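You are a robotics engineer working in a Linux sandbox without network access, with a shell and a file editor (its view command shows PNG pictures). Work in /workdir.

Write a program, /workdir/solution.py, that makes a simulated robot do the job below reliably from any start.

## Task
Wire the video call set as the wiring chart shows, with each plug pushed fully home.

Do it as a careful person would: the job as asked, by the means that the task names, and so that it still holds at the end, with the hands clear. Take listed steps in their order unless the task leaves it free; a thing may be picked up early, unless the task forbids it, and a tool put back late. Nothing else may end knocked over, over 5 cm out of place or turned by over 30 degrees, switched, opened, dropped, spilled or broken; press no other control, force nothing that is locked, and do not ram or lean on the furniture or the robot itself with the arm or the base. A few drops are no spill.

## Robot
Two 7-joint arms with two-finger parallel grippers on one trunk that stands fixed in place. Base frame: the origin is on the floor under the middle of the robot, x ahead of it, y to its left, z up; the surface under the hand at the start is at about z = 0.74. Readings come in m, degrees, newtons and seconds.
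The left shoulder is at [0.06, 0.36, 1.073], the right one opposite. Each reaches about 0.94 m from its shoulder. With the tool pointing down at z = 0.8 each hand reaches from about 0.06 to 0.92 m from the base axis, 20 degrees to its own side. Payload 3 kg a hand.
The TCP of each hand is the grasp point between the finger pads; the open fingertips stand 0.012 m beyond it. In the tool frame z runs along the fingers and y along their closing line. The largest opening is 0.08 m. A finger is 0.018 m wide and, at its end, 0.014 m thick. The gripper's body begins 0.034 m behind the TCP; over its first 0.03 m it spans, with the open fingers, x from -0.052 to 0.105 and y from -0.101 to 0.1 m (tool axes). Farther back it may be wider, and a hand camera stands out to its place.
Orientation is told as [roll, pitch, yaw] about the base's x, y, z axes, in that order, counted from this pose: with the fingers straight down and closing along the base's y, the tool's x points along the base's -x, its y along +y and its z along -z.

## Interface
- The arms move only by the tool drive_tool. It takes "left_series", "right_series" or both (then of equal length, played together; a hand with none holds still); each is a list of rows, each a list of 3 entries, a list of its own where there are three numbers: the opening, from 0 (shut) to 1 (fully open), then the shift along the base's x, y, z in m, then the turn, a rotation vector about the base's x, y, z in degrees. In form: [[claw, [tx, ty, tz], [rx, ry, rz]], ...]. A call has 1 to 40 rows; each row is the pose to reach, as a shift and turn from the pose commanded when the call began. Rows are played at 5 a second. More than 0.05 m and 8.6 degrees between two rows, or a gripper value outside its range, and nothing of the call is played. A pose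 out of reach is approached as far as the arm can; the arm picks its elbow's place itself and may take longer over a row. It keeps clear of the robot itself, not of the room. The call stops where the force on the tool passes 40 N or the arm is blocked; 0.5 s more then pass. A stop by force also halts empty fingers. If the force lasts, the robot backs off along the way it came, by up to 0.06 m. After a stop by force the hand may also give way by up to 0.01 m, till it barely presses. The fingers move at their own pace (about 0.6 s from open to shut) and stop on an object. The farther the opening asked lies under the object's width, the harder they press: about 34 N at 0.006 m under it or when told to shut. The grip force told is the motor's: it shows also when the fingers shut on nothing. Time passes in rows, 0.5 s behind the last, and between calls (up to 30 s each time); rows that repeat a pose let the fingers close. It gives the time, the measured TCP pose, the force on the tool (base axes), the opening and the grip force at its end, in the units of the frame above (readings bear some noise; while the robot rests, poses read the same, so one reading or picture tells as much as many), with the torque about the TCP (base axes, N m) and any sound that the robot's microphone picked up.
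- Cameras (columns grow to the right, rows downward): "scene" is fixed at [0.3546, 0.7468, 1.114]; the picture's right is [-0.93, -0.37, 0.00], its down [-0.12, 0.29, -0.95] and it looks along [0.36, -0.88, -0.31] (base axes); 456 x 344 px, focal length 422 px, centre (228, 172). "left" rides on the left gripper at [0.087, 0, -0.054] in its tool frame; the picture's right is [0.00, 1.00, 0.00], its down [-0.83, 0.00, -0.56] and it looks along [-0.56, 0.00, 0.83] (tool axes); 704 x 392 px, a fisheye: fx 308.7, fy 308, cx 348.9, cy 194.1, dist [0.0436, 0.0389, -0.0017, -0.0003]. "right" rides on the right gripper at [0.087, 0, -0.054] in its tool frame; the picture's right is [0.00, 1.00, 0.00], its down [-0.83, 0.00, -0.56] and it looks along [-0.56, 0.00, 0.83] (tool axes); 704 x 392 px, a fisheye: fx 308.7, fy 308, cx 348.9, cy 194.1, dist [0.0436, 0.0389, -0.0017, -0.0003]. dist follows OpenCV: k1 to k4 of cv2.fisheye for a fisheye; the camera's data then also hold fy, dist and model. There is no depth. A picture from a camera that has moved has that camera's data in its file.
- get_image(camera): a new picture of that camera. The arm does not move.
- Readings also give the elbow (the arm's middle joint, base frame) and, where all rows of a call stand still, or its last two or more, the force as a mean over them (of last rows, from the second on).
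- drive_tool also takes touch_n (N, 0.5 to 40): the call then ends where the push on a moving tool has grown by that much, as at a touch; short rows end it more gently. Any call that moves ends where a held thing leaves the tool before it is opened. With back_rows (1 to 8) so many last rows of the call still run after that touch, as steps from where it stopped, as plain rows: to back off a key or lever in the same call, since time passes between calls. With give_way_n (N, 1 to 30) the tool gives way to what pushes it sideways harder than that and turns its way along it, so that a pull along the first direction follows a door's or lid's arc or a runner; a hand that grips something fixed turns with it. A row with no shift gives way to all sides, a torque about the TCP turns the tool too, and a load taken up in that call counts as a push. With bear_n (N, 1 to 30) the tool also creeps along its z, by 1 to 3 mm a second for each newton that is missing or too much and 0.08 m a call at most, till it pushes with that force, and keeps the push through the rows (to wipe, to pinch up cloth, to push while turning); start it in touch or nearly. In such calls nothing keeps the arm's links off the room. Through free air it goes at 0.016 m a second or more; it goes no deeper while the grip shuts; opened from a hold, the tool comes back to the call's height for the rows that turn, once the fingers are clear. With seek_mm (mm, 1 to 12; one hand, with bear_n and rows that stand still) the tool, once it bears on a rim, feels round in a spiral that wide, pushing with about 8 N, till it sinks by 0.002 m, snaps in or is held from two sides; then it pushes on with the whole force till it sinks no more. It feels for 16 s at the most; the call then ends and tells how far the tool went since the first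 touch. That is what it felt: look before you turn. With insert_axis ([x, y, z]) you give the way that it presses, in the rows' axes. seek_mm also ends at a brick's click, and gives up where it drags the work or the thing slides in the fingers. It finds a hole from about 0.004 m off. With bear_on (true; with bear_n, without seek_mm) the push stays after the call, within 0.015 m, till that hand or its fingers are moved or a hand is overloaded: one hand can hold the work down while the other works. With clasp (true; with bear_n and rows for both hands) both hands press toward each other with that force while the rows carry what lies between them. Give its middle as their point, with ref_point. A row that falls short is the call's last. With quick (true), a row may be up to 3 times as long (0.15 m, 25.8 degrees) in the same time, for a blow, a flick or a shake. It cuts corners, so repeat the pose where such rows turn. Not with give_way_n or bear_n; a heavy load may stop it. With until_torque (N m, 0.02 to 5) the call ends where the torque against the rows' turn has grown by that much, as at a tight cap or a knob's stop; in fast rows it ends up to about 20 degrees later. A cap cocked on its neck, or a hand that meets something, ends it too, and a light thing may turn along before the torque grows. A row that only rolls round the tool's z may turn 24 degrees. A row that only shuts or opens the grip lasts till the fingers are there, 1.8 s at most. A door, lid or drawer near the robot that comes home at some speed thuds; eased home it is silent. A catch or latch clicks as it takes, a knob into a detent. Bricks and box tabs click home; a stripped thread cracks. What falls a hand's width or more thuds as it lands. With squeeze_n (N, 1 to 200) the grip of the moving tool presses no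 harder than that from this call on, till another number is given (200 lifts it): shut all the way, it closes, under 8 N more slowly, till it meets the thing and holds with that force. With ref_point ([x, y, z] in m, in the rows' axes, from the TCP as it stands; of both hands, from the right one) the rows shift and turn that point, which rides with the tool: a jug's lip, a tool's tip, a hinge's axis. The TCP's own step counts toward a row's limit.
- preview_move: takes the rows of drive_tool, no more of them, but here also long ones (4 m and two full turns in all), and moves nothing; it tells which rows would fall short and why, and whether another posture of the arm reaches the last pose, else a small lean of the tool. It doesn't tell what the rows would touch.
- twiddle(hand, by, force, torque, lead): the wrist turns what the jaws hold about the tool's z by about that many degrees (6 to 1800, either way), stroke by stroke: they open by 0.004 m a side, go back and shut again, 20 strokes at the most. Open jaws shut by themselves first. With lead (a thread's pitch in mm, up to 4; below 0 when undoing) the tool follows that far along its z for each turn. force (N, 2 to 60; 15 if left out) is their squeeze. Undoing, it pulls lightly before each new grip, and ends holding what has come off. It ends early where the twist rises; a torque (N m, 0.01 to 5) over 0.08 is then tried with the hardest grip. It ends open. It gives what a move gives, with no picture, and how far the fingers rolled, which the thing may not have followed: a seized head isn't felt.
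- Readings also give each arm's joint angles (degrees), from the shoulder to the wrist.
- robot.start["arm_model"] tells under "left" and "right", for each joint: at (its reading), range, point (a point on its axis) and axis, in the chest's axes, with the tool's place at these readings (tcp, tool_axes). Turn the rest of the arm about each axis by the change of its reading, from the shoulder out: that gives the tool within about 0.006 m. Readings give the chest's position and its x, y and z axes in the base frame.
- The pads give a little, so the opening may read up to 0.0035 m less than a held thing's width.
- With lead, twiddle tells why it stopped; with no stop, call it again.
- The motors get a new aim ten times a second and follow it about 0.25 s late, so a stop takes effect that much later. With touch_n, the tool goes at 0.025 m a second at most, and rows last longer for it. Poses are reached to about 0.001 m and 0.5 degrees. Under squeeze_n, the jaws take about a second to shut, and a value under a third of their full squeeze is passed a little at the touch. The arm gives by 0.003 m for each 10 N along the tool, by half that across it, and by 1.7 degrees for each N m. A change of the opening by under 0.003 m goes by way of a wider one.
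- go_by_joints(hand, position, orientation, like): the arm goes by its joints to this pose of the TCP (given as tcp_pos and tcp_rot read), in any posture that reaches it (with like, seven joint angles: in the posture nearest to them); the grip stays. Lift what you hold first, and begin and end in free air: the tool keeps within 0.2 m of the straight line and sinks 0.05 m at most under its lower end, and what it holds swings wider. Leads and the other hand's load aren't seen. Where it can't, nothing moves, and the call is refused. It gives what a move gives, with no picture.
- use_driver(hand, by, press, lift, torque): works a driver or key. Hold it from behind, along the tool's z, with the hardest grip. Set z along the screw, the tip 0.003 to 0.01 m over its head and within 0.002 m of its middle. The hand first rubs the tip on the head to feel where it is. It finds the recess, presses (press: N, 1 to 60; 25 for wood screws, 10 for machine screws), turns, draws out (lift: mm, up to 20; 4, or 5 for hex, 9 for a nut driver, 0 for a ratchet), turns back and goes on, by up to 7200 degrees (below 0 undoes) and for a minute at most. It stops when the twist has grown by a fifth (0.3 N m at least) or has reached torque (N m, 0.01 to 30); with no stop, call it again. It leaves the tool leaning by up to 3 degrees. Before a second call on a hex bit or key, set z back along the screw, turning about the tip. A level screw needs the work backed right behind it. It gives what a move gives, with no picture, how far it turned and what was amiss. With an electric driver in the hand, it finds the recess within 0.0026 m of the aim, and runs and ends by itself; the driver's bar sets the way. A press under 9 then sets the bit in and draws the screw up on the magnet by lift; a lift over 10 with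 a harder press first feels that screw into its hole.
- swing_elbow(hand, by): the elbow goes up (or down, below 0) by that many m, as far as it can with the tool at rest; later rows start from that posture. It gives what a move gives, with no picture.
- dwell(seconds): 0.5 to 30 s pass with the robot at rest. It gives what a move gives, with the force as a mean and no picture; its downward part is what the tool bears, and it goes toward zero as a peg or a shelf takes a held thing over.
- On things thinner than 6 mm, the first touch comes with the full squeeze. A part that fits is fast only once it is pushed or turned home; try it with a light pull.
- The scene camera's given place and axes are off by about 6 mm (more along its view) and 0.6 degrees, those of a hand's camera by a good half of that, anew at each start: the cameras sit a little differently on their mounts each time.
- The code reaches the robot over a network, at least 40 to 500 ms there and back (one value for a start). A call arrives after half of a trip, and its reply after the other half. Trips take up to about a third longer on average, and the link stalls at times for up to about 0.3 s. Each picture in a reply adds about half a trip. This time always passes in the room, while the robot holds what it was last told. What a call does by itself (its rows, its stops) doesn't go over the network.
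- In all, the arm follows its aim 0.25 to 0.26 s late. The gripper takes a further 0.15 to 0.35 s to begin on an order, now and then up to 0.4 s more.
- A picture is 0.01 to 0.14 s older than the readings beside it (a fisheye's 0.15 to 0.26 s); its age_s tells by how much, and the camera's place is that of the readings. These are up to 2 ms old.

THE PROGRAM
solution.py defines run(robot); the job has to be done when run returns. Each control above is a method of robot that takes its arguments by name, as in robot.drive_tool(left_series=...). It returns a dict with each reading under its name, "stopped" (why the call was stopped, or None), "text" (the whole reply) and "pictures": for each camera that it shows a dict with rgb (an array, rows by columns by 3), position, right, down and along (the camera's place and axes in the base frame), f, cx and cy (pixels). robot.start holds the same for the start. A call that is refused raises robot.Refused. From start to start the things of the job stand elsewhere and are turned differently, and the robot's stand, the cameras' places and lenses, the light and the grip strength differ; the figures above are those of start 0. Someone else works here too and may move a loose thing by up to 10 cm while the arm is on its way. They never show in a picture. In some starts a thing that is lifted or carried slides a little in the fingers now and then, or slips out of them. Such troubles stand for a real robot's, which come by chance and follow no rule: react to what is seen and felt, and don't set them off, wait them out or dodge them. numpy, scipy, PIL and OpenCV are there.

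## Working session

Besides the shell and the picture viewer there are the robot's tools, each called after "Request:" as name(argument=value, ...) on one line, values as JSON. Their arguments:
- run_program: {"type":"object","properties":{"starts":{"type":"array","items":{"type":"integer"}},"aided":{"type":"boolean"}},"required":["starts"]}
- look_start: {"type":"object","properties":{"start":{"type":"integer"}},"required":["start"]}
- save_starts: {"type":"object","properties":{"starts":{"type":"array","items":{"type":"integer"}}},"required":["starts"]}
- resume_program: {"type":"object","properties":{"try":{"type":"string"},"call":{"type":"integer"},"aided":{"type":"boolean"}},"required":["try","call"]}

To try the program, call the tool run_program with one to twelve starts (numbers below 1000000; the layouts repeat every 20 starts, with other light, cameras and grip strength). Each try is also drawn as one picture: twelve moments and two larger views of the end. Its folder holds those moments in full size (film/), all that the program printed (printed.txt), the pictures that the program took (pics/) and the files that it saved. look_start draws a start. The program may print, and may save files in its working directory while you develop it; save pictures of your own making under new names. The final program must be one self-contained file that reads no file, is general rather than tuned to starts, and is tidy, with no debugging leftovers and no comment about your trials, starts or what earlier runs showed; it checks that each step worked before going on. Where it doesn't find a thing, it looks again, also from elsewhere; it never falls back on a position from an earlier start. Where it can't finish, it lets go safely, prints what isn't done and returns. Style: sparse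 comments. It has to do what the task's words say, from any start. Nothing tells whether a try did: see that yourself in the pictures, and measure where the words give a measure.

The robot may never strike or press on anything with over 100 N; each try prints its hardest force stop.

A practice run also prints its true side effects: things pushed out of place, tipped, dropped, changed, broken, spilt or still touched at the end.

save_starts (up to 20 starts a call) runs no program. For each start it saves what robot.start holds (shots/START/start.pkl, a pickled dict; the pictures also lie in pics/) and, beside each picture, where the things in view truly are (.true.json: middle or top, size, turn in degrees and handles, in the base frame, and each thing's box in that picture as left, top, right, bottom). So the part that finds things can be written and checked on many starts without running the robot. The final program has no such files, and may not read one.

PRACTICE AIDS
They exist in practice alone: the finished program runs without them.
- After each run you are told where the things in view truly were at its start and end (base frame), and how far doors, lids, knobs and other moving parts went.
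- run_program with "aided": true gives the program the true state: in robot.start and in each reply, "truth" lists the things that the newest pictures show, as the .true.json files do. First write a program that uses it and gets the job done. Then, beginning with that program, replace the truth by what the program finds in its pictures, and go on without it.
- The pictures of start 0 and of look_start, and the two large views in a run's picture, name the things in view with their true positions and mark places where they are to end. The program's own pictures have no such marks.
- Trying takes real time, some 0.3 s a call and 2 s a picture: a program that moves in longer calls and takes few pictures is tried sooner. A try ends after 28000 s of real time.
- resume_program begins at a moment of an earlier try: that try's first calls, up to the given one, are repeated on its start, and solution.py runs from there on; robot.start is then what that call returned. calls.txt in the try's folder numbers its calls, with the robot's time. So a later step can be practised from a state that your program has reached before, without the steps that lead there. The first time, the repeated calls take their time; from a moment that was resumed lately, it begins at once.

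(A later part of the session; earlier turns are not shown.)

```bash
cd /workdir && sed -n 980,1377p solution.py
```

```text
        return TableMap(views)

    def fixed_plugs(self, colour):
        return [seated(self.bench, colour, name) for name in CHART[colour] if name in self.plugged]

    def seen_plugs(self, table, colour):
        taken = [image for end in self.fixed_plugs(colour) for image in table.images_of(end.place)]
        return [plug for plug in table.plugs(colour) if plug.score > 0.66 and plug.place[0] < 0
                and not any(np.linalg.norm(plug.place - image) < 0.035 for image in taken)]

    def loose_plugs(self, table, colour):
        """The lead's free plugs; one that is hidden is guessed from the cable and has no score."""
        fixed = self.fixed_plugs(colour)
        plugs = self.seen_plugs(table, colour) if len(fixed) < 2 else []
        if len(fixed + plugs) == 1:
            plugs += filter(None, [table.far_end((fixed + plugs)[0])])
        return plugs[:2 - len(fixed)]

    def grasps(self, task, table):
        plug = task.plug
        lean = home_pose(self.bench.sockets[task.socket])[1][2] if task.socket else None
        stubborn = any(self.tries[plug.colour, name] > 2 for name in set(CHART[plug.colour]) - self.plugged)
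        anchors = self.fixed_plugs(plug.colour) if stubborn else []
        grasps = plan_grasps(plug, table, table.heights(plug.colour, self.plugged), lean, anchors)
        grasps = [grasp._replace(cost=grasp.cost + 1.5 * self.failed_grasps[plug.colour, task.socket, grasp.kind])
                  for grasp in grasps]
        return sorted(grasps, key=lambda grasp: grasp.cost)

    def upset(self, task, table, loose):
        """How much plugging this plug in now would hinder the rest of the work."""
        plug, socket = task.plug, self.bench.sockets[task.socket]
        cable = [plug.place] + [place for place, _ in table.cable(plug, 0.25)]
        mate = next((end for end in loose if end.colour == plug.colour and end is not plug), None)
        if mate:
            course = curve(socket, socket - [0.2, 0, 0], (plug.place + mate.place) / 2, mate.place)
            pull = np.linalg.norm(np.diff(course, axis=0), axis=1).sum() + BOOT - LEAD
            cost = max(10 * pull, -30 * pull) + 3 * self.bench.holds(np.array([plug.place, mate.place]), 0.05).all()
        else:
            course = curve(socket, socket - [0.15, 0, 0], cable[len(cable) // 2], cable[-1])
            cost = 5 - 25 * abs(socket[1]) + 3 * self.bench.holds(plug.place, 0.05)
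        for other in loose:
            if other.colour != plug.colour:
                cost += 3 * np.exp(-(np.linalg.norm(course - other.place, axis=1).min() / 0.04) ** 2)
        covered = (table.read(table.layer(plug.colour), cable) < 0.4).sum()
        return cost + 0.7 * min(covered, 3) + 25 * task.socket.startswith("hub")

    def next_task(self, table, loose):
        ranked = []
        for colour in CHART:
            plugs = sorted((plug for plug in loose if plug.colour == colour), key=lambda plug: plug.place[1])
            names = sorted(set(CHART[colour]) - self.plugged, key=lambda name: SOCKETS[name].y)
            for plug, name in zip(plugs, names):
                wish = [-0.17, SOCKETS[name].y, 0] - plug.place
                task = Task(plug, name, plug.place + (wish.clip(-0.05, 0.05) if len(names) == 2 else wish))
                rank = self.upset(task, table, loose)
                if plug.score and plug.place[0] > -0.055 and len(names) == 2 and self.tries[colour, None] < 4:
                    task, rank = Task(plug, None, plug.place), -5
                if self.tries[colour, task.socket] < 20:
                    effort = min([grasp.cost for grasp in self.grasps(task, table)] + [7])
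                    ranked.append((rank + effort + 2 * max(self.tries[colour, task.socket] - 2, 0), task))
        return min(ranked, key=lambda entry: entry[0])[1] if ranked else None

    def combing_hands(self, loose):
        """The hands that are to draw free ends back out of the other side's half."""
        anchored = all(outer in self.plugged for _, outer in CHART.values())
        if not anchored or self.combings >= 3 or len(self.blocked) >= 8:
            return []
        looped = {side_of(colour) for colour in CHART if CHART[colour][0] in self.plugged}
        astray = {side_of(plug.colour) for plug in loose if side_of(plug.colour) * plug.place[1] < -0.05} - looped
        sides = {1, -1} - looped if astray and not self.combings else astray
        return [hand for hand in self.rig.hands if hand.side in sides]

    def comb(self, hands, table):
        """Hook each side's cables with shut fingertips and draw them outward."""
        heights, approaches, strokes = table.heights(None, self.plugged), {}, {}
        for hand in hands:
            sockets = [self.bench.sockets[name] for name in self.plugged if hand.side * SOCKETS[name].y > 0]
            innermost = min(sockets, key=lambda socket: abs(socket[1]))
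            strokes[hand] = comb_stroke(innermost, hand.side, table, heights, self.blocked)
            place, angles = strokes[hand][0]
            approaches[hand] = hand.route(at_height(place, 0.045), angles, 0.09)
            hand.opening = 0.002
        self.rig.drive(approaches)
        for hand, ((place, angles), *_) in strokes.items():
            if not hand.land(place, angles, 3) and hand.place[2] > place[2] + 0.002:
                self.blocked.append(place)
                raise Setback("the fingers met something beside the leads")
        self.combings += 1
        self.rig.drive(strokes, touch_n=7, step=0.005)
        for hand in hands:
            hand.move((hand.place + [0.008, -0.055 * hand.side, 0.012], UPRIGHT), step=0.012)

    def assign(self, task):
        """The hand for a task. A plug out of reach of the hand at its socket is first brought nearer."""
        plug = task.plug
        if task.socket and plug.score:
            home = home_pose(self.bench.sockets[task.socket])
            for hand in self.hands_for(plug.place, home[0]):
                if hand.reaches(viewing_pose(plug.place), (home[0] + [0.012, 0, 0], home[1])):
                    return hand, task
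            task = Task(plug, None, task.goal + [0, 0.07 * np.sign(home[0][1] - plug.place[1]), 0])
        return self.hands_for(plug.place)[0], task

    def examine(self, hand, rough, overview):
        """Look at a plug from near by; return it, a map of its surroundings and the views."""
        place, angles = viewing_pose(rough.place)
        views = []
        for aside in (0.06, 0.0):
            self.send(hand, place + [0, hand.side * aside, 0], angles)
            views.insert(0, hand.look())
        table = TableMap(views[:1] + overview.views)
        near = [plug for plug in self.seen_plugs(table, rough.colour)
                if np.linalg.norm(plug.place - rough.place) < (0.04 if rough.score else 0.08)]
        if rough.score and not near:
            self.failed_looks[rough.colour] += 1
            if self.failed_looks[rough.colour] % 3:
                raise Setback(f"the {rough.colour} plug is no longer where it was seen")
        plug = locate(near[0], views) if near else Plug(rough.colour, rough.place, rough.axes, 0.0, rough.overhang)
        return plug, TableMap(table.views, max(plug.place[2] - 0.002, 0.005)), views

    def choose_grasp(self, hand, grasps):
        """The best grasp within the range of this hand's wrist, if there is one."""
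        grasps = [grasp for grasp in grasps if hand.side * grasp.angles[0] < 140]
        grasps.sort(key=lambda grasp: grasp.cost + abs(hand.side * grasp.angles[0] + 50) / 400)
        for grasp in grasps[:12]:
            poses = (grasp.place + [0, 0, 0.05], grasp.angles), (grasp.place, grasp.angles)
            if grasp.cost < 8 and hand.reaches(*poses):
                return grasp
        return None

    def perform(self, task, overview):
        """Plug the plug in or, if it cannot be held fit for that, leave it lying better."""
        colour = task.plug.colour
        direct = colour, task.socket, "inserting"
        self.tries[colour, task.socket] += 1
        hand, task = self.assign(task)
        plug, table, views = self.examine(hand, task.plug, overview)
        grasps = self.grasps(task._replace(plug=plug), table)
        if grasps and np.linalg.norm(grasps[0].place - plug.place) > 0.15:
            hand = self.hands_for(grasps[0].place)[0]
            self.send(hand, *viewing_pose(grasps[0].place))
        grasp = self.choose_grasp(hand, grasps)
        if not grasp:
            self.rake(hand, plug, table)
            return
        try:
            plug, askew = self.take(hand, plug, grasp, views)
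            grip = hand.place, hand.angles
            if grasp.kind != "inserting":
                self.failed_grasps[direct] //= 3
            elif not askew and self.insert(hand, plug, task.socket):
                return
            else:
                self.failed_grasps[direct] += 2 if abs(askew) > 45 else 1
            self.lay_down(hand, plug, grip, askew, task.goal, table)
        except Setback:
            self.failed_grasps[colour, task.socket, grasp.kind] += 1
            raise

    def rake(self, hand, plug, table):
        """Draw a plug that cannot be gripped away from the devices with the fingertips."""
        heights = table.heights(plug.colour, self.plugged)
        lane = lattice(np.arange(-0.07, 0.02, 0.003), span(0.018, 0.003), [0.0])
        spots = [plug.place + [plug.shape.width / 2, 0, 0]] + [place for place, _ in table.cable(plug, 0.15)]
        x, y, _ = min(spots, key=lambda spot: table.read(heights, spot + lane).max() > 0.02)
        x = min(x + 0.008, -0.017)
        start, angles = skimming([x, y], np.interp(x, [-0.09, -0.017], [-10, -24]))
        end, lean = skimming([max(x - 0.075, self.bench.front + 0.09), y], -10)
        hand.opening = 0.004
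        hand.travel(at_height(start, 0.055), angles)
        options = {"touch_n": 6} if hand.land(start, angles, 3) else {"bear_n": 4}
        if hand.place[2] < 0.037:
            hand.move((end + [0, 0, max(hand.place[2] - start[2], 0)], lean), step=0.005, **options)
        hand.move((at_height(hand.place, 0.08), hand.angles))

    def take(self, hand, plug, grasp, views):
        """Grip the plug after a last look; return where it lies and how far it is rolled between the pads."""
        hand.opening = grasp.width + PLAY
        hand.travel(grasp.place + [0, 0, 0.05], grasp.angles)
        place, angles = grasp.place, grasp.angles
        if grasp.kind != "cable":
            views = views + [hand.look()]
            exact = fit_plug(plug, views, [0.003, 0.003, 0.002, 5, 4, 4])
            if exact.score < plug.score - 0.25:
                raise Setback(f"the {plug.colour} plug is no longer where it was seen")
            place = place + (exact.place - plug.place) * [1, 1, 0]
            angles = angles + [wrap(exact.yaw - plug.yaw), 0, 0]
            plug = exact
        hand.settle(place + [0, 0, 0.028], angles, 0.001)
        hand.land(place, angles, 4)
        if hand.place[2] > place[2] + grasp.leeway:
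            raise Setback(f"the fingers met something beside the {plug.colour} lead")
        hand.grip(0.0)
        flat = grasp.kind != "cable" and not plug.shape.round
        if is_square(hand.gap, grasp.width, flat):
            return plug, 0.0
        tilted = rolled(plug, hand.gap, views) if flat else None
        if not tilted or tilted.score < plug.score - 0.03:
            raise Setback(f"the fingers did not close on the {plug.colour} lead alone")
        roll = angles_of(tilted.axes)[1] * (heading(angles[0]) @ heading(plug.yaw))
        if hand.gap > grasp.width:
            roll = self.grip_rolled(hand, tilted, roll)
        if hand.gap < plug.shape.height - 0.003:
            raise Setback(f"the {plug.colour} plug rolled out of the fingers")
        return tilted, 0.0 if is_square(hand.gap, grasp.width, flat) else roll - hand.angles[1]

    def grip_rolled(self, hand, plug, seen_roll):
        """Grip a plug that does not lie flat anew with the hand rolled its way, and return its roll.

        If that tips it onto its side, it is rolled the other way.
        """
        yaw, _, pitch = hand.angles
        middle, opening = at_height(hand.place, plug.place[2]), hand.gap + PLAY
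        for roll in (seen_roll, -np.copysign(50, seen_roll)):
            angles = np.array([yaw, np.clip(roll, -18, 18), pitch])
            up = turn(angles * [1, 1, 0])[:, 2]
            place = middle + up * (finger_depth(angles, opening) + 0.0012 - middle[2]) / up[2]
            if clearance(place, angles, opening) > 0.01:
                hand.grip(opening)
                hand.move((place, angles), touch_n=4)
                hand.grip(0.0)
            if not plug.shape.height - 0.003 < hand.gap < plug.shape.width - 0.0019:
                break
        return roll

    def lay_down(self, hand, plug, grip, askew, goal, table):
        """Lay the held lead's plug where it is easy to grip. A kink that keeps it from lying flat is bent back."""
        place, (yaw, _, pitch) = grip
        trace = table.cable(plug, 0.13) if askew else []
        if trace:
            pivot, course = trace[-1]
            against = np.sign(course - plug.yaw)
            goal = pivot + 0.75 * turn([15 * against, 0, 0]) @ (plug.place - pivot)
        anchors = [end.place for end in self.fixed_plugs(plug.colour)]
        spot = free_spot(plug, place, goal, table, table.heights(plug.colour, self.plugged), anchors)
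        if trace:
            yaw += wrap(yaw_of(spot - pivot) - plug.yaw) + against * abs(askew) / 2
        elif np.linalg.norm(place - plug.place) < 0.025:
            yaw -= np.clip(plug.yaw / 3, -30, 30)
        else:
            yaw += wrap(2 * (yaw_of(plug.place - spot) - yaw)) / 2 * 0.7
        for swing, share in product((1, 0.7, 0.4, 0), (1, 0.7, 0.4, 0)):
            angles = [grip[1][0] + swing * (yaw - grip[1][0]), share * np.clip(-askew, -28, 28), pitch]
            pose = at_height(spot, 0.03), angles
            upright = turn(angles)[0, 2] < 0.33 and hand.side * angles[0] < 150
            if upright and clearance(*pose, OPENING) > 0.01 and hand.reaches(pose):
                break
        lowest = max(0.017, 0.1 * abs(turn(angles)[2, 1]) - 0.018)
        hand.travel(at_height(spot, lowest + 0.028), angles, height=0.055, step=0.02, touch_n=15)
        hand.move((at_height(spot, lowest), angles), touch_n=3, step=0.005)
        hand.grip(hand.gap + 0.012)

    def insert(self, hand, plug, name):
        """Push the held plug into the socket; tell whether it snapped home."""
        shape, socket = plug.shape, self.bench.sockets[name]
        held = plug.within(hand.place, hand.angles)
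        pitch = held.pitch - plug.pitch / 2
        held = Plug(plug.colour, held.place * [1, 0, 1], turn([0, 0, pitch]))  # the pads centre and square it
        angles = angles_of(held.axes.T)
        home = socket - turn(angles) @ held.point([BODY / 2, 0, 0])
        if angles[2] < -32 or clearance(home, angles, shape.width + PLAY) < 0.001:
            return False
        mouth = home - [shape.tip + 0.005, 0, 0]
        hand.travel([-0.095, socket[1], 0.05], angles, height=0.06, step=0.02)
        if not hand.move((mouth - [0.025, 0, -0.008], angles), (mouth - [0.012, 0, 0], angles), step=0.02):
            raise Setback(f"the {plug.colour} plug did not get to {name}")
        if hand.move((mouth, angles), touch_n=5, step=0.005):
            hand.settle(mouth, angles)
        self.doubtful.add(name)
        snaps = self.rig.heard["snap"]
        hand.press()
        if self.rig.heard["snap"] > snaps and hand.place[0] > home[0] - 0.008:
            self.plugged.add(name)
        else:
            hand.move(([mouth[0] - 0.01, *hand.place[1:]], hand.angles), step=0.005)
        if hand.gap > shape.width / 2:
            self.doubtful.discard(name)
        return name in self.plugged

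    def let_go(self, hand):
        """Set down whatever still hangs in the fingers, open them a little and lift clear."""
        if hand.opening == 0 and hand.gap > 0.001:
            if hand.place[2] > 0.028 and not self.at_socket(hand):
                place = np.r_[min(hand.place[0], -0.15), hand.place[1], 0.05]
                angles = [hand.angles[0], 0, -10]
                hand.move((place, angles), step=0.02)
                hand.move((at_height(place, 0.017), angles), touch_n=3, step=0.005)
            hand.grip(hand.gap + 0.008)
        if hand.place[2] < 0.07:
            hand.move((at_height(hand.place, 0.085), hand.angles), step=0.02)
            hand.grip(OPENING)

    def at_socket(self, hand):
        return any(np.linalg.norm(hand.place - home_pose(self.bench.sockets[name])[0]) < 0.015 for name in WIRED)

    def check(self, name, push):
        try:
            if self.failed_checks[name] < 3:
                self.inspect(name, push)
        except (Setback, self.rig.robot.Refused):
            self.failed_checks[name] += 1
            raise
        self.failed_checks[name] = 0

    def inspect(self, name, push):
        """See whether the socket's plug is there; push it home if asked to or if it stands out."""
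        home = seated(self.bench, lead_of(name), name)
        hand = self.hands_for(home.place)[0]
        self.send(hand, [-0.07, home.place[1] + 0.03 * hand.side, 0.11], [90 * hand.side, 0, 0])
        views = [hand.look()]
        for skew in (0, 18, -18):
            plug = fit_plug(seated(self.bench, home.colour, name, skew), views, [0.006, 0.001, 0.0003, 3, 1, 1])
            offset = plug.place - home.place
            if there := plug.score > 0.65 and -plug.shape.tip - 0.002 < offset[0] < 0.015:
                break
        if not there or offset[0] < -0.003:
            self.plugged.discard(name)
        if there and (push or name not in self.plugged or abs(plug.yaw) > 8):
            self.push_home(hand, name, offset, plug.yaw)
            self.let_go(hand)

    def push_home(self, hand, name, offset, skew):
        width = SHAPES[lead_of(name)].width
        home, angles = home_pose(self.bench.sockets[name])
        place = home + [min(offset[0], 0.0) - 0.002, 0, 0]
        over, turned = place + [0, 1.2 * offset[1], 0], angles + [skew, 0, 0]
        while clearance(over, turned, width + PLAY) < 0.002 and turned[2] > -26:
            turned[2] -= 2
        hand.opening = width + (0.008 if self.failed_checks[name] % 2 else 0.006)
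        hand.travel(over + [-0.006, 0, 0.03], turned)
        hand.move((over, turned), touch_n=4, step=0.005)
        if hand.place[2] > place[2] + 0.003:
            raise Setback(f"the fingers met something beside the plug at {name}")
        hand.settle(at_height(place, hand.place[2]), angles, 0.001)
        hand.grip(0.0)
        if hand.gap < width - 0.003:
            self.plugged.discard(name)
            return
        snaps, level = self.rig.heard["snap"], hand.place[2]
        hand.press()
        if self.rig.heard["snap"] > snaps or hand.place[0] > home[0] - 0.006:
            self.plugged.add(name)
            hand.move(([hand.place[0] + 0.001, home[1], level], angles))

    def step(self):
        """Do the next thing; tell whether there was one."""
        if self.rig.heard.pop("pop", 0):
            self.doubtful |= self.plugged
            self.checked.clear()
        if self.doubtful:
            name = min(self.doubtful, key=lambda name: SOCKETS[name].y)
            self.check(name, push=False)
            self.doubtful.remove(name)
            return True
        for spread in (0.28, 0.18, 0.4) if self.plugged != WIRED else ():
            table = self.survey(spread)
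            loose = [plug for colour in CHART for plug in self.loose_plugs(table, colour)]
            if hands := self.combing_hands(loose):
                self.checked.clear()
                self.comb(hands, table)
                return True
            if task := self.next_task(table, loose):
                self.checked.clear()
                self.perform(task, table)
                return True
        unchecked = [name for name in reversed(SOCKETS) if name in WIRED - self.checked]
        for name in unchecked:
            self.check(name, push=True)
            self.checked.add(name)
        return bool(unchecked)

    def work(self):
        calibrate(self.rig)
        for _ in range(160):
            try:
                if not self.step():
                    return
            except (Setback, self.rig.robot.Refused) as setback:
                print(f"Setback: {setback}")
            for hand in self.rig.hands:
                self.let_go(hand)

    def finish(self):
        for hand in self.rig.hands:
            self.let_go(hand)
            if self.bench.has_edges:
                hand.move(*hand.route(*rest_pose(hand), 0.09))
        missing = [f"{colour} lead at {name}" for colour in CHART for name in CHART[colour] if name not in self.plugged]
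        print("Not done: " + ", ".join(missing) if missing else "All five leads are wired as the chart shows.")


def run(robot):
    job = Job(robot)
    try:
        job.work()
    except (Setback, robot.Refused) as trouble:
        print(f"Stopped: {trouble}")
    job.finish()
```

Request:
run_program(starts=[156,157,158,159,160,161,162,163,164,165,166,167])

```text
start 156: the program ran to its end; ended at 925 s after 418 calls; force stops 0; side effects: none; picture: runs/045_start156/film.png
truly, at the start (base frame, m): black lead middle [0.728, 0.034, 0.743]; black plug middle [0.72, -0.227, 0.746], turned 178.0 degrees; black plug middle [0.736, 0.295, 0.746], turned -2.0 degrees; green lead middle [0.605, 0.043, 0.743]; green plug middle [0.637, -0.218, 0.746], turned -171.0 degrees; green plug middle [0.556, 0.3, 0.746], turned 10.0 degrees; red lead middle [0.699, -0.232, 0.743]; red plug middle [0.679, 0.029, 0.746], turned 4.0 degrees; red plug middle [0.718, -0.493, 0.746], turned -176.0 degrees; yellow lead middle [0.564, -0.175, 0.743]; yellow plug middle [0.596, 0.084, 0.747], turned -16.0 degrees; yellow plug middle [0.551, -0.437, 0.746], turned 174.0 degrees; white lead middle [0.586, 0.023, 0.745]; white plug middle [0.614, 0.282, 0.746], turned -3.0 degrees; white plug middle [0.548, -0.236, 0.747], turned 169.0 degrees
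truly, at the end (base frame, m): black lead middle [0.653, 0.185, 0.75]; black plug middle [0.78, 0.068, 0.766], turned -90.0 degrees; black plug middle [0.781, 0.315, 0.766], turned -90.0 degrees; green lead middle [0.659, 0.122, 0.752]; green plug middle [0.783, -0.006, 0.766], turned -90.0 degrees; green plug middle [0.783, 0.197, 0.766], turned -90.0 degrees; red lead middle [0.675, -0.213, 0.757]; red plug middle [0.78, -0.078, 0.766], turned -90.0 degrees; red plug middle [0.78, -0.235, 0.767], turned -89.0 degrees; yellow lead middle [0.657, -0.222, 0.753]; yellow plug middle [0.782, -0.115, 0.766], turned -87.0 degrees; yellow plug middle [0.782, -0.319, 0.766], turned -90.0 degrees; white lead middle [0.673, -0.297, 0.752]; white plug middle [0.781, -0.15, 0.766], turned -89.0 degrees; white plug middle [0.781, -0.445, 0.766], turned -90.0 degrees
All five leads are wired as the chart shows.

start 157: the program ran to its end; ended at 1066 s after 505 calls; force stops 0; side effects: none; picture: runs/045_start157/film.png
truly, at the start (base frame, m): black lead middle [0.738, 0.17, 0.744]; black plug middle [0.681, -0.084, 0.746], turned 162.0 degrees; black plug middle [0.751, 0.428, 0.746], turned 6.0 degrees; green lead middle [0.616, 0.018, 0.743]; green plug middle [0.602, -0.245, 0.746], turned 177.0 degrees; green plug middle [0.629, 0.282, 0.746], turned -3.0 degrees; red lead middle [0.726, -0.031, 0.743]; red plug middle [0.692, 0.226, 0.746], turned 3.0 degrees; red plug middle [0.754, -0.289, 0.746], turned 180.0 degrees; yellow lead middle [0.585, -0.126, 0.743]; yellow plug middle [0.575, 0.137, 0.746], turned 4.0 degrees; yellow plug middle [0.57, -0.389, 0.746], turned 175.0 degrees; white lead middle [0.553, 0.021, 0.743]; white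 plug middle [0.543, 0.282, 0.746], turned 2.0 degrees; white plug middle [0.563, -0.241, 0.746], turned -178.0 degrees
truly, at the end (base frame, m): black lead middle [0.653, 0.234, 0.75]; black plug middle [0.78, 0.118, 0.766], turned -90.0 degrees; black plug middle [0.78, 0.365, 0.766], turned -90.0 degrees; green lead middle [0.655, 0.167, 0.752]; green plug middle [0.783, 0.044, 0.766], turned -90.0 degrees; green plug middle [0.783, 0.247, 0.766], turned -90.0 degrees; red lead middle [0.663, -0.145, 0.751]; red plug middle [0.78, -0.028, 0.766], turned -90.0 degrees; red plug middle [0.78, -0.185, 0.766], turned -90.0 degrees; yellow lead middle [0.656, -0.157, 0.75]; yellow plug middle [0.782, -0.064, 0.766], turned -89.0 degrees; yellow plug middle [0.783, -0.269, 0.766], turned -90.0 degrees; white lead middle [0.66, -0.245, 0.753]; white plug middle [0.781, -0.1, 0.766], turned -90.0 degrees; white plug middle [0.781, -0.395, 0.766], turned -90.0 degrees
All five leads are wired as the chart shows.

start 158: the program ran to its end; ended at 1417 s after 677 calls; force stops 1, the hardest at 106 N; side effects: none; picture: runs/045_start158/film.png
truly, at the start (base frame, m): black lead middle [0.656, 0.147, 0.743]; black plug middle [0.668, -0.114, 0.746], turned -177.0 degrees; black plug middle [0.643, 0.409, 0.746], turned 3.0 degrees; green lead middle [0.579, 0.14, 0.743]; green plug middle [0.552, -0.122, 0.746], turned 174.0 degrees; green plug middle [0.606, 0.403, 0.746], turned -6.0 degrees; red lead middle [0.601, -0.024, 0.744]; red plug middle [0.577, 0.237, 0.746], turned 7.0 degrees; red plug middle [0.616, -0.285, 0.746], turned -177.0 degrees; yellow lead middle [0.501, -0.004, 0.743]; yellow plug middle [0.474, 0.258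, 0.746], turned 6.0 degrees; yellow plug middle [0.527, -0.266, 0.746], turned -174.0 degrees; white lead middle [0.427, -0.074, 0.743]; white plug middle [0.426, 0.187, 0.746], turned 0.0 degrees; white plug middle [0.427, -0.336, 0.746], turned -180.0 degrees
truly, at the end (base frame, m): black lead middle [0.552, 0.296, 0.75]; black plug middle [0.68, 0.168, 0.765], turned -90.0 degrees; black plug middle [0.68, 0.415, 0.766], turned -90.0 degrees; green lead middle [0.57, 0.236, 0.752]; green plug middle [0.683, 0.094, 0.766], turned -90.0 degrees; green plug middle [0.683, 0.297, 0.766], turned -90.0 degrees; red lead middle [0.56, -0.087, 0.751]; red plug middle [0.68, 0.022, 0.766], turned -90.0 degrees; red plug middle [0.68, -0.135, 0.765], turned -90.0 degrees; yellow lead middle [0.554, -0.115, 0.75]; yellow plug middle [0.682, -0.014, 0.766], turned -90.0 degrees; yellow plug middle [0.682, -0.219, 0.767], turned -90.0 degrees; white lead middle [0.561, -0.197, 0.753]; white plug middle [0.681, -0.05, 0.766], turned -90.0 degrees; white plug middle [0.68, -0.345, 0.767], turned -90.0 degrees
Setback: stopped in row 4 (left hand): the held thing left the tool; the commanded pose is now the measured one
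Setback: stopped in row 13 (left hand): the held thing left the tool; the commanded pose is now the measured one
Setback: the fingers met something beside the black lead
Setback: the fingers did not close on the red lead alone
Setback: the fingers met something beside the black lead
All five leads are wired as the chart shows.

start 159: the program ran to its end; ended at 907 s after 424 calls; force stops 0; side effects: none; picture: runs/045_start159/film.png
truly, at the start (base frame, m): black lead middle [0.672, 0.129, 0.743]; black plug middle [0.686, -0.132, 0.746], turned -177.0 degrees; black plug middle [0.658, 0.391, 0.746], turned 3.0 degrees; green lead middle [0.539, 0.137, 0.743]; green plug middle [0.561, -0.126, 0.746], turned -175.0 degrees; green plug middle [0.516, 0.4, 0.746], turned 5.0 degrees; red lead middle [0.593, 0.091, 0.743]; red plug middle [0.552, 0.349, 0.746], turned 9.0 degrees; red plug middle [0.63, -0.167, 0.746], turned -172.0 degrees; yellow lead middle [0.58, -0.02, 0.743]; yellow plug middle [0.561, 0.242, 0.746], turned 1.0 degrees; yellow plug middle [0.605, -0.283, 0.746], turned -176.0 degrees; white lead middle [0.49, -0.012, 0.743]; white plug middle [0.475, 0.249, 0.746], turned 3.0 degrees; white plug middle [0.504, -0.274, 0.746], turned -177.0 degrees
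truly, at the end (base frame, m): black lead middle [0.602, 0.341, 0.754]; black plug middle [0.73, 0.218, 0.767], turned -90.0 degrees; black plug middle [0.73, 0.465, 0.767], turned -90.0 degrees; green lead middle [0.605, 0.266, 0.751]; green plug middle [0.733, 0.144, 0.766], turned -90.0 degrees; green plug middle [0.733, 0.347, 0.766], turned -90.0 degrees; red lead middle [0.614, -0.055, 0.754]; red plug middle [0.731, 0.072, 0.766], turned -90.0 degrees; red plug middle [0.73, -0.085, 0.766], turned -90.0 degrees; yellow lead middle [0.604, -0.066, 0.751]; yellow plug middle [0.732, 0.036, 0.766], turned -90.0 degrees; yellow plug middle [0.732, -0.169, 0.766], turned -90.0 degrees; white lead middle [0.612, -0.138, 0.753]; white plug middle [0.731, 0.0, 0.767], turned -90.0 degrees; white plug middle [0.731, -0.295, 0.766], turned -90.0 degrees
All five leads are wired as the chart shows.

start 160: the program ran to its end; ended at 1374 s after 613 calls; force stops 0; side effects: none; picture: runs/045_start160/film.png
truly, at the start (base frame, m): black lead middle [0.739, 0.013, 0.743]; black plug middle [0.766, -0.246, 0.746], turned -174.0 degrees; black plug middle [0.713, 0.274, 0.746], turned 6.0 degrees; green lead middle [0.614, 0.022, 0.743]; green plug middle [0.609, -0.242, 0.746], turned 178.0 degrees; green plug middle [0.619, 0.286, 0.746], turned -1.0 degrees; red lead middle [0.677, -0.024, 0.743]; red plug middle [0.676, 0.238, 0.746], turned 0.0 degrees; red plug middle [0.677, -0.285, 0.746], turned -180.0 degrees; yellow lead middle [0.553, -0.117, 0.743]; yellow plug middle [0.586, 0.143, 0.746], turned -8.0 degrees; yellow plug middle [0.533, -0.38, 0.746], turned 177.0 degrees; white lead middle [0.547, 0.009, 0.744]; white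 plug middle [0.542, 0.266, 0.746], turned -1.0 degrees; white plug middle [0.643, -0.218, 0.747], turned -132.0 degrees
truly, at the end (base frame, m): black lead middle [0.653, 0.238, 0.75]; black plug middle [0.78, 0.118, 0.766], turned -90.0 degrees; black plug middle [0.78, 0.365, 0.766], turned -90.0 degrees; green lead middle [0.658, 0.172, 0.752]; green plug middle [0.783, 0.044, 0.766], turned -90.0 degrees; green plug middle [0.783, 0.247, 0.766], turned -90.0 degrees; red lead middle [0.655, -0.133, 0.751]; red plug middle [0.78, -0.028, 0.766], turned -90.0 degrees; red plug middle [0.78, -0.185, 0.766], turned -90.0 degrees; yellow lead middle [0.66, -0.189, 0.755]; yellow plug middle [0.782, -0.064, 0.767], turned -90.0 degrees; yellow plug middle [0.782, -0.269, 0.766], turned -90.0 degrees; white lead middle [0.66, -0.25, 0.755]; white plug middle [0.781, -0.1, 0.766], turned 90.0 degrees; white plug middle [0.781, -0.395, 0.766], turned 90.0 degrees
Setback: the fingers met something beside the black lead
Setback: the fingers did not close on the white lead alone
Setback: the fingers met something beside the black lead
Setback: the fingers met something beside the black lead
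Setback: the fingers met something beside the white lead
All five leads are wired as the chart shows.

start 161: the program ran to its end; ended at 1088 s after 483 calls; force stops 0; side effects: none; picture: runs/045_start161/film.png
truly, at the start (base frame, m): black lead middle [0.658, 0.163, 0.743]; black plug middle [0.663, -0.098, 0.746], turned -179.0 degrees; black plug middle [0.652, 0.425, 0.746], turned 1.0 degrees; green lead middle [0.584, 0.097, 0.743]; green plug middle [0.581, -0.167, 0.746], turned 179.0 degrees; green plug middle [0.588, 0.361, 0.746], turned -1.0 degrees; red lead middle [0.73, -0.209, 0.743]; red plug middle [0.72, 0.052, 0.746], turned 2.0 degrees; red plug middle [0.739, -0.471, 0.746], turned -178.0 degrees; yellow lead middle [0.609, -0.1, 0.743]; yellow plug middle [0.647, 0.161, 0.746], turned -8.0 degrees; yellow plug middle [0.57, -0.36, 0.746], turned 172.0 degrees; white lead middle [0.54, -0.005, 0.743]; white plug middle [0.528, 0.256, 0.746], turned 2.0 degrees; white plug middle [0.551, -0.267, 0.746], turned -178.0 degrees
truly, at the end (base frame, m): black lead middle [0.603, 0.23, 0.751]; black plug middle [0.73, 0.118, 0.767], turned -90.0 degrees; black plug middle [0.731, 0.365, 0.766], turned -90.0 degrees; green lead middle [0.603, 0.162, 0.753]; green plug middle [0.733, 0.044, 0.766], turned -90.0 degrees; green plug middle [0.733, 0.247, 0.766], turned -90.0 degrees; red lead middle [0.613, -0.15, 0.755]; red plug middle [0.73, -0.028, 0.766], turned -90.0 degrees; red plug middle [0.73, -0.185, 0.766], turned -90.0 degrees; yellow lead middle [0.607, -0.159, 0.752]; yellow plug middle [0.732, -0.064, 0.766], turned -90.0 degrees; yellow plug middle [0.732, -0.269, 0.766], turned -90.0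 degrees; white lead middle [0.612, -0.244, 0.753]; white plug middle [0.731, -0.1, 0.766], turned -90.0 degrees; white plug middle [0.731, -0.395, 0.766], turned -90.0 degrees
All five leads are wired as the chart shows.

start 162: the program ran to its end; ended at 919 s after 446 calls; force stops 1, the hardest at 40 N; side effects: none; picture: runs/045_start162/film.png
truly, at the start (base frame, m): black lead middle [0.733, 0.067, 0.743]; black plug middle [0.727, -0.194, 0.746], turned 179.0 degrees; black plug middle [0.738, 0.329, 0.746], turned -1.0 degrees; green lead middle [0.689, 0.197, 0.743]; green plug middle [0.641, -0.062, 0.746], turned 169.0 degrees; green plug middle [0.738, 0.456, 0.746], turned -11.0 degrees; red lead middle [0.684, -0.14, 0.743]; red plug middle [0.699, 0.121, 0.746], turned -3.0 degrees; red plug middle [0.669, -0.401, 0.746], turned 177.0 degrees; yellow lead middle [0.616, -0.107, 0.743]; yellow plug middle [0.598, 0.155, 0.746], turned 4.0 degrees; yellow plug middle [0.634, -0.37, 0.746], turned -176.0 degrees; white lead middle [0.522, 0.003, 0.743]; white plug middle [0.531, 0.265, 0.746], turned -2.0 degrees; white plug middle [0.513, -0.259, 0.746], turned 178.0 degrees
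truly, at the end (base frame, m): black lead middle [0.652, 0.236, 0.75]; black plug middle [0.78, 0.118, 0.766], turned -90.0 degrees; black plug middle [0.78, 0.365, 0.765], turned -90.0 degrees; green lead middle [0.654, 0.161, 0.752]; green plug middle [0.783, 0.044, 0.766], turned -90.0 degrees; green plug middle [0.783, 0.247, 0.766], turned -90.0 degrees; red lead middle [0.657, -0.133, 0.755]; red plug middle [0.781, -0.028, 0.766], turned -90.0 degrees; red plug middle [0.78, -0.185, 0.766], turned -90.0 degrees; yellow lead middle [0.651, -0.154, 0.751]; yellow plug middle [0.782, -0.064, 0.766], turned -89.0 degrees; yellow plug middle [0.782, -0.269, 0.766], turned -90.0 degrees; white lead middle [0.66, -0.244, 0.752]; white plug middle [0.781, -0.1, 0.767], turned -89.0 degrees; white plug middle [0.781, -0.395, 0.766], turned -90.0 degrees
All five leads are wired as the chart shows.

start 163: the program ran to its end; ended at 1160 s after 572 calls; force stops 1, the hardest at 40 N; side effects: none; picture: runs/045_start163/film.png
truly, at the start (base frame, m): black lead middle [0.668, 0.253, 0.743]; black plug middle [0.648, -0.007, 0.746], turned 171.0 degrees; black plug middle [0.678, 0.515, 0.746], turned -2.0 degrees; green lead middle [0.631, 0.155, 0.743]; green plug middle [0.692, -0.102, 0.746], turned -168.0 degrees; green plug middle [0.57, 0.412, 0.746], turned 13.0 degrees; red lead middle [0.676, -0.011, 0.743]; red plug middle [0.714, 0.247, 0.746], turned -9.0 degrees; red plug middle [0.633, -0.27, 0.746], turned 171.0 degrees; yellow lead middle [0.516, 0.067, 0.743]; yellow plug middle [0.525, 0.33, 0.746], turned -2.0 degrees; yellow plug middle [0.507, -0.196, 0.746], turned 178.0 degrees; white lead middle [0.575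, -0.038, 0.743]; white plug middle [0.577, 0.224, 0.746], turned 0.0 degrees; white plug middle [0.573, -0.3, 0.746], turned 180.0 degrees; wiring chart middle [0.988, 0.054, 0.896], turned -81.0 degrees
truly, at the end (base frame, m): black lead middle [0.604, 0.329, 0.751]; black plug middle [0.73, 0.218, 0.766], turned -89.0 degrees; black plug middle [0.73, 0.465, 0.767], turned -90.0 degrees; green lead middle [0.604, 0.256, 0.751]; green plug middle [0.733, 0.144, 0.766], turned -90.0 degrees; green plug middle [0.733, 0.347, 0.765], turned -90.0 degrees; red lead middle [0.606, 0.006, 0.751]; red plug middle [0.73, 0.072, 0.766], turned -90.0 degrees; red plug middle [0.73, -0.085, 0.766], turned -90.0 degrees; yellow lead middle [0.599, -0.061, 0.75]; yellow plug middle [0.733, 0.036, 0.766], turned -90.0 degrees; yellow plug middle [0.732, -0.169, 0.766], turned -90.0 degrees; white lead middle [0.611, -0.149, 0.754]; white plug middle [0.73, 0.0, 0.767], turned -89.0 degrees; white plug middle [0.73, -0.296, 0.767], turned -88.0 degrees
Setback: the fingers met something beside the green lead
Setback: stopped in row 8 (right hand): the held thing left the tool; the commanded pose is now the measured one
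Setback: the fingers did not close on the white lead alone
All five leads are wired as the chart shows.

start 164: the program ran to its end; ended at 1399 s after 728 calls; force stops 0; side effects: none; picture: runs/045_start164/film.png
truly, at the start (base frame, m): black lead middle [0.712, 0.124, 0.743]; black plug middle [0.708, -0.137, 0.746], turned 180.0 degrees; black plug middle [0.715, 0.386, 0.746], turned -1.0 degrees; green lead middle [0.66, 0.048, 0.743]; green plug middle [0.704, -0.209, 0.746], turned -162.0 degrees; green plug middle [0.649, 0.311, 0.746], turned 5.0 degrees; red lead middle [0.671, -0.068, 0.744]; red plug middle [0.616, 0.188, 0.746], turned 10.0 degrees; red plug middle [0.725, -0.323, 0.746], turned -167.0 degrees; yellow lead middle [0.6, -0.204, 0.744]; yellow plug middle [0.508, 0.038, 0.747], turned 28.0 degrees; yellow plug middle [0.618, -0.462, 0.746], turned 177.0 degrees; white lead middle [0.578, -0.124, 0.743]; white plug middle [0.578, 0.138, 0.746], turned 0.0 degrees; white plug middle [0.58, -0.386, 0.746], turned -180.0 degrees
truly, at the end (base frame, m): black lead middle [0.608, 0.221, 0.752]; black plug middle [0.73, 0.118, 0.766], turned -89.0 degrees; black plug middle [0.73, 0.365, 0.766], turned -90.0 degrees; green lead middle [0.607, 0.169, 0.752]; green plug middle [0.733, 0.044, 0.766], turned -90.0 degrees; green plug middle [0.733, 0.247, 0.766], turned -90.0 degrees; red lead middle [0.603, -0.123, 0.753]; red plug middle [0.73, -0.028, 0.767], turned -90.0 degrees; red plug middle [0.73, -0.185, 0.766], turned -90.0 degrees; yellow lead middle [0.603, -0.169, 0.751]; yellow plug middle [0.732, -0.064, 0.766], turned -89.0 degrees; yellow plug middle [0.733, -0.269, 0.766], turned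 -90.0 degrees; white lead middle [0.61, -0.246, 0.753]; white plug middle [0.731, -0.1, 0.766], turned -90.0 degrees; white plug middle [0.731, -0.395, 0.767], turned -90.0 degrees
Setback: the fingers met something beside the white lead
Setback: the fingers met something beside the white lead
Setback: the fingers met something beside the white lead
Setback: the fingers met something beside the green lead
All five leads are wired as the chart shows.

start 165: the program ran to its end; ended at 1147 s after 562 calls; force stops 0; side effects: none; picture: runs/045_start165/film.png
truly, at the start (base frame, m): black lead middle [0.71, 0.012, 0.743]; black plug middle [0.768, -0.231, 0.75], turned -144.0 degrees; black plug middle [0.702, 0.27, 0.746], turned 9.0 degrees; green lead middle [0.729, 0.161, 0.743]; green plug middle [0.754, -0.102, 0.746], turned -175.0 degrees; green plug middle [0.706, 0.424, 0.746], turned 5.0 degrees; red lead middle [0.737, -0.167, 0.745]; red plug middle [0.663, 0.078, 0.746], turned 25.0 degrees; red plug middle [0.752, -0.423, 0.746], turned -174.0 degrees; yellow lead middle [0.699, -0.229, 0.744]; yellow plug middle [0.76, 0.027, 0.747], turned -17.0 degrees; yellow plug middle [0.638, -0.485, 0.746], turned 167.0 degrees; white lead middle [0.526, -0.109, 0.743]; white plug middle [0.52, 0.152, 0.746], turned 1.0 degrees; white plug middle [0.531, -0.371, 0.746], turned -179.0 degrees
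truly, at the end (base frame, m): black lead middle [0.652, 0.185, 0.75]; black plug middle [0.78, 0.068, 0.766], turned -90.0 degrees; black plug middle [0.78, 0.315, 0.766], turned -90.0 degrees; green lead middle [0.669, 0.132, 0.754]; green plug middle [0.783, -0.006, 0.766], turned -89.0 degrees; green plug middle [0.783, 0.197, 0.766], turned -90.0 degrees; red lead middle [0.659, -0.186, 0.756]; red plug middle [0.78, -0.078, 0.766], turned -90.0 degrees; red plug middle [0.781, -0.235, 0.766], turned -90.0 degrees; yellow lead middle [0.655, -0.209, 0.751]; yellow plug middle [0.782, -0.114, 0.766], turned -90.0 degrees; yellow plug middle [0.782, -0.319, 0.766], turned -90.0 degrees; white lead middle [0.663, -0.305, 0.751]; white plug middle [0.781, -0.15, 0.767], turned -90.0 degrees; white plug middle [0.781, -0.445, 0.766], turned -90.0 degrees
All five leads are wired as the chart shows.

start 166: the program ran to its end; ended at 1148 s after 514 calls; force stops 2, the hardest at 40 N; side effects: none; picture: runs/045_start166/film.png
truly, at the start (base frame, m): black lead middle [0.662, -0.101, 0.743]; black plug middle [0.714, -0.358, 0.746], turned -168.0 degrees; black plug middle [0.621, 0.157, 0.746], turned 6.0 degrees; green lead middle [0.596, 0.024, 0.743]; green plug middle [0.572, -0.239, 0.746], turned 176.0 degrees; green plug middle [0.62, 0.287, 0.746], turned -5.0 degrees; red lead middle [0.579, -0.109, 0.745]; red plug middle [0.558, 0.146, 0.746], turned -10.0 degrees; red plug middle [0.648, -0.359, 0.746], turned -166.0 degrees; yellow lead middle [0.615, -0.231, 0.745]; yellow plug middle [0.651, 0.024, 0.748], turned -18.0 degrees; yellow plug middle [0.601, -0.491, 0.746], turned 173.0 degrees; white lead middle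 [0.472, -0.153, 0.743]; white plug middle [0.468, 0.108, 0.746], turned 1.0 degrees; white plug middle [0.476, -0.415, 0.746], turned -179.0 degrees
truly, at the end (base frame, m): black lead middle [0.603, 0.135, 0.751]; black plug middle [0.73, 0.018, 0.767], turned -90.0 degrees; black plug middle [0.73, 0.265, 0.766], turned -91.0 degrees; green lead middle [0.598, 0.048, 0.752]; green plug middle [0.733, -0.056, 0.766], turned -90.0 degrees; green plug middle [0.733, 0.147, 0.766], turned -90.0 degrees; red lead middle [0.598, -0.218, 0.752]; red plug middle [0.73, -0.128, 0.766], turned -90.0 degrees; red plug middle [0.73, -0.285, 0.766], turned -90.0 degrees; yellow lead middle [0.602, -0.284, 0.752]; yellow plug middle [0.732, -0.164, 0.767], turned -90.0 degrees; yellow plug middle [0.733, -0.369, 0.766], turned -90.0 degrees; white lead middle [0.61, -0.345, 0.753]; white plug middle [0.731, -0.2, 0.766], turned -90.0 degrees; white plug middle [0.731, -0.495, 0.766], turned -90.0 degrees
Setback: the fingers met something beside the white lead
All five leads are wired as the chart shows.

start 167: the program ran to its end; ended at 1055 s after 456 calls; force stops 1, the hardest at 40 N; side effects: none; picture: runs/045_start167/film.png
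truly, at the start (base frame, m): black lead middle [0.667, 0.017, 0.743]; black plug middle [0.668, -0.24, 0.746], turned 167.0 degrees; black plug middle [0.631, 0.274, 0.746], turned 2.0 degrees; green lead middle [0.594, 0.037, 0.743]; green plug middle [0.599, -0.227, 0.746], turned -179.0 degrees; green plug middle [0.589, 0.301, 0.746], turned 1.0 degrees; red lead middle [0.629, -0.112, 0.743]; red plug middle [0.604, 0.147, 0.746], turned 2.0 degrees; red plug middle [0.655, -0.371, 0.746], turned -179.0 degrees; yellow lead middle [0.573, -0.208, 0.743]; yellow plug middle [0.563, 0.055, 0.746], turned 2.0 degrees; yellow plug middle [0.583, -0.471, 0.746], turned -178.0 degrees; white lead middle [0.524, -0.044, 0.743]; white plug middle [0.549, 0.216, 0.746], turned -5.0 degrees; white plug middle [0.499, -0.305, 0.746], turned 175.0 degrees
truly, at the end (base frame, m): black lead middle [0.603, 0.188, 0.751]; black plug middle [0.73, 0.068, 0.766], turned -90.0 degrees; black plug middle [0.73, 0.315, 0.766], turned -90.0 degrees; green lead middle [0.6, 0.104, 0.752]; green plug middle [0.733, -0.006, 0.766], turned -90.0 degrees; green plug middle [0.733, 0.197, 0.766], turned -90.0 degrees; red lead middle [0.613, -0.202, 0.754]; red plug middle [0.73, -0.078, 0.766], turned -90.0 degrees; red plug middle [0.73, -0.235, 0.766], turned -90.0 degrees; yellow lead middle [0.602, -0.214, 0.749]; yellow plug middle [0.732, -0.114, 0.766], turned -89.0 degrees; yellow plug middle [0.732, -0.319, 0.766], turned -90.0 degrees; white lead middle [0.611, -0.292, 0.755]; white plug middle [0.73, -0.15, 0.767], turned -89.0 degrees; white plug middle [0.731, -0.445, 0.766], turned -90.0 degrees
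All five leads are wired as the chart shows.
```

```bash
cd /workdir
ls runs/045_start158 | head; head -5 runs/045_start158/calls.txt | cut -c1-400; grep -n -i "force\|stopped" runs/045_start158/calls.txt | cut -c1-330 | head -40
```

```text
calls.txt
film
film.png
pics
printed.txt
solution.py
1 2.1 s drive_tool
2 3.8 s drive_tool
3 3.9 s get_image
4 8.8 s drive_tool
5 9.0 s get_image
```

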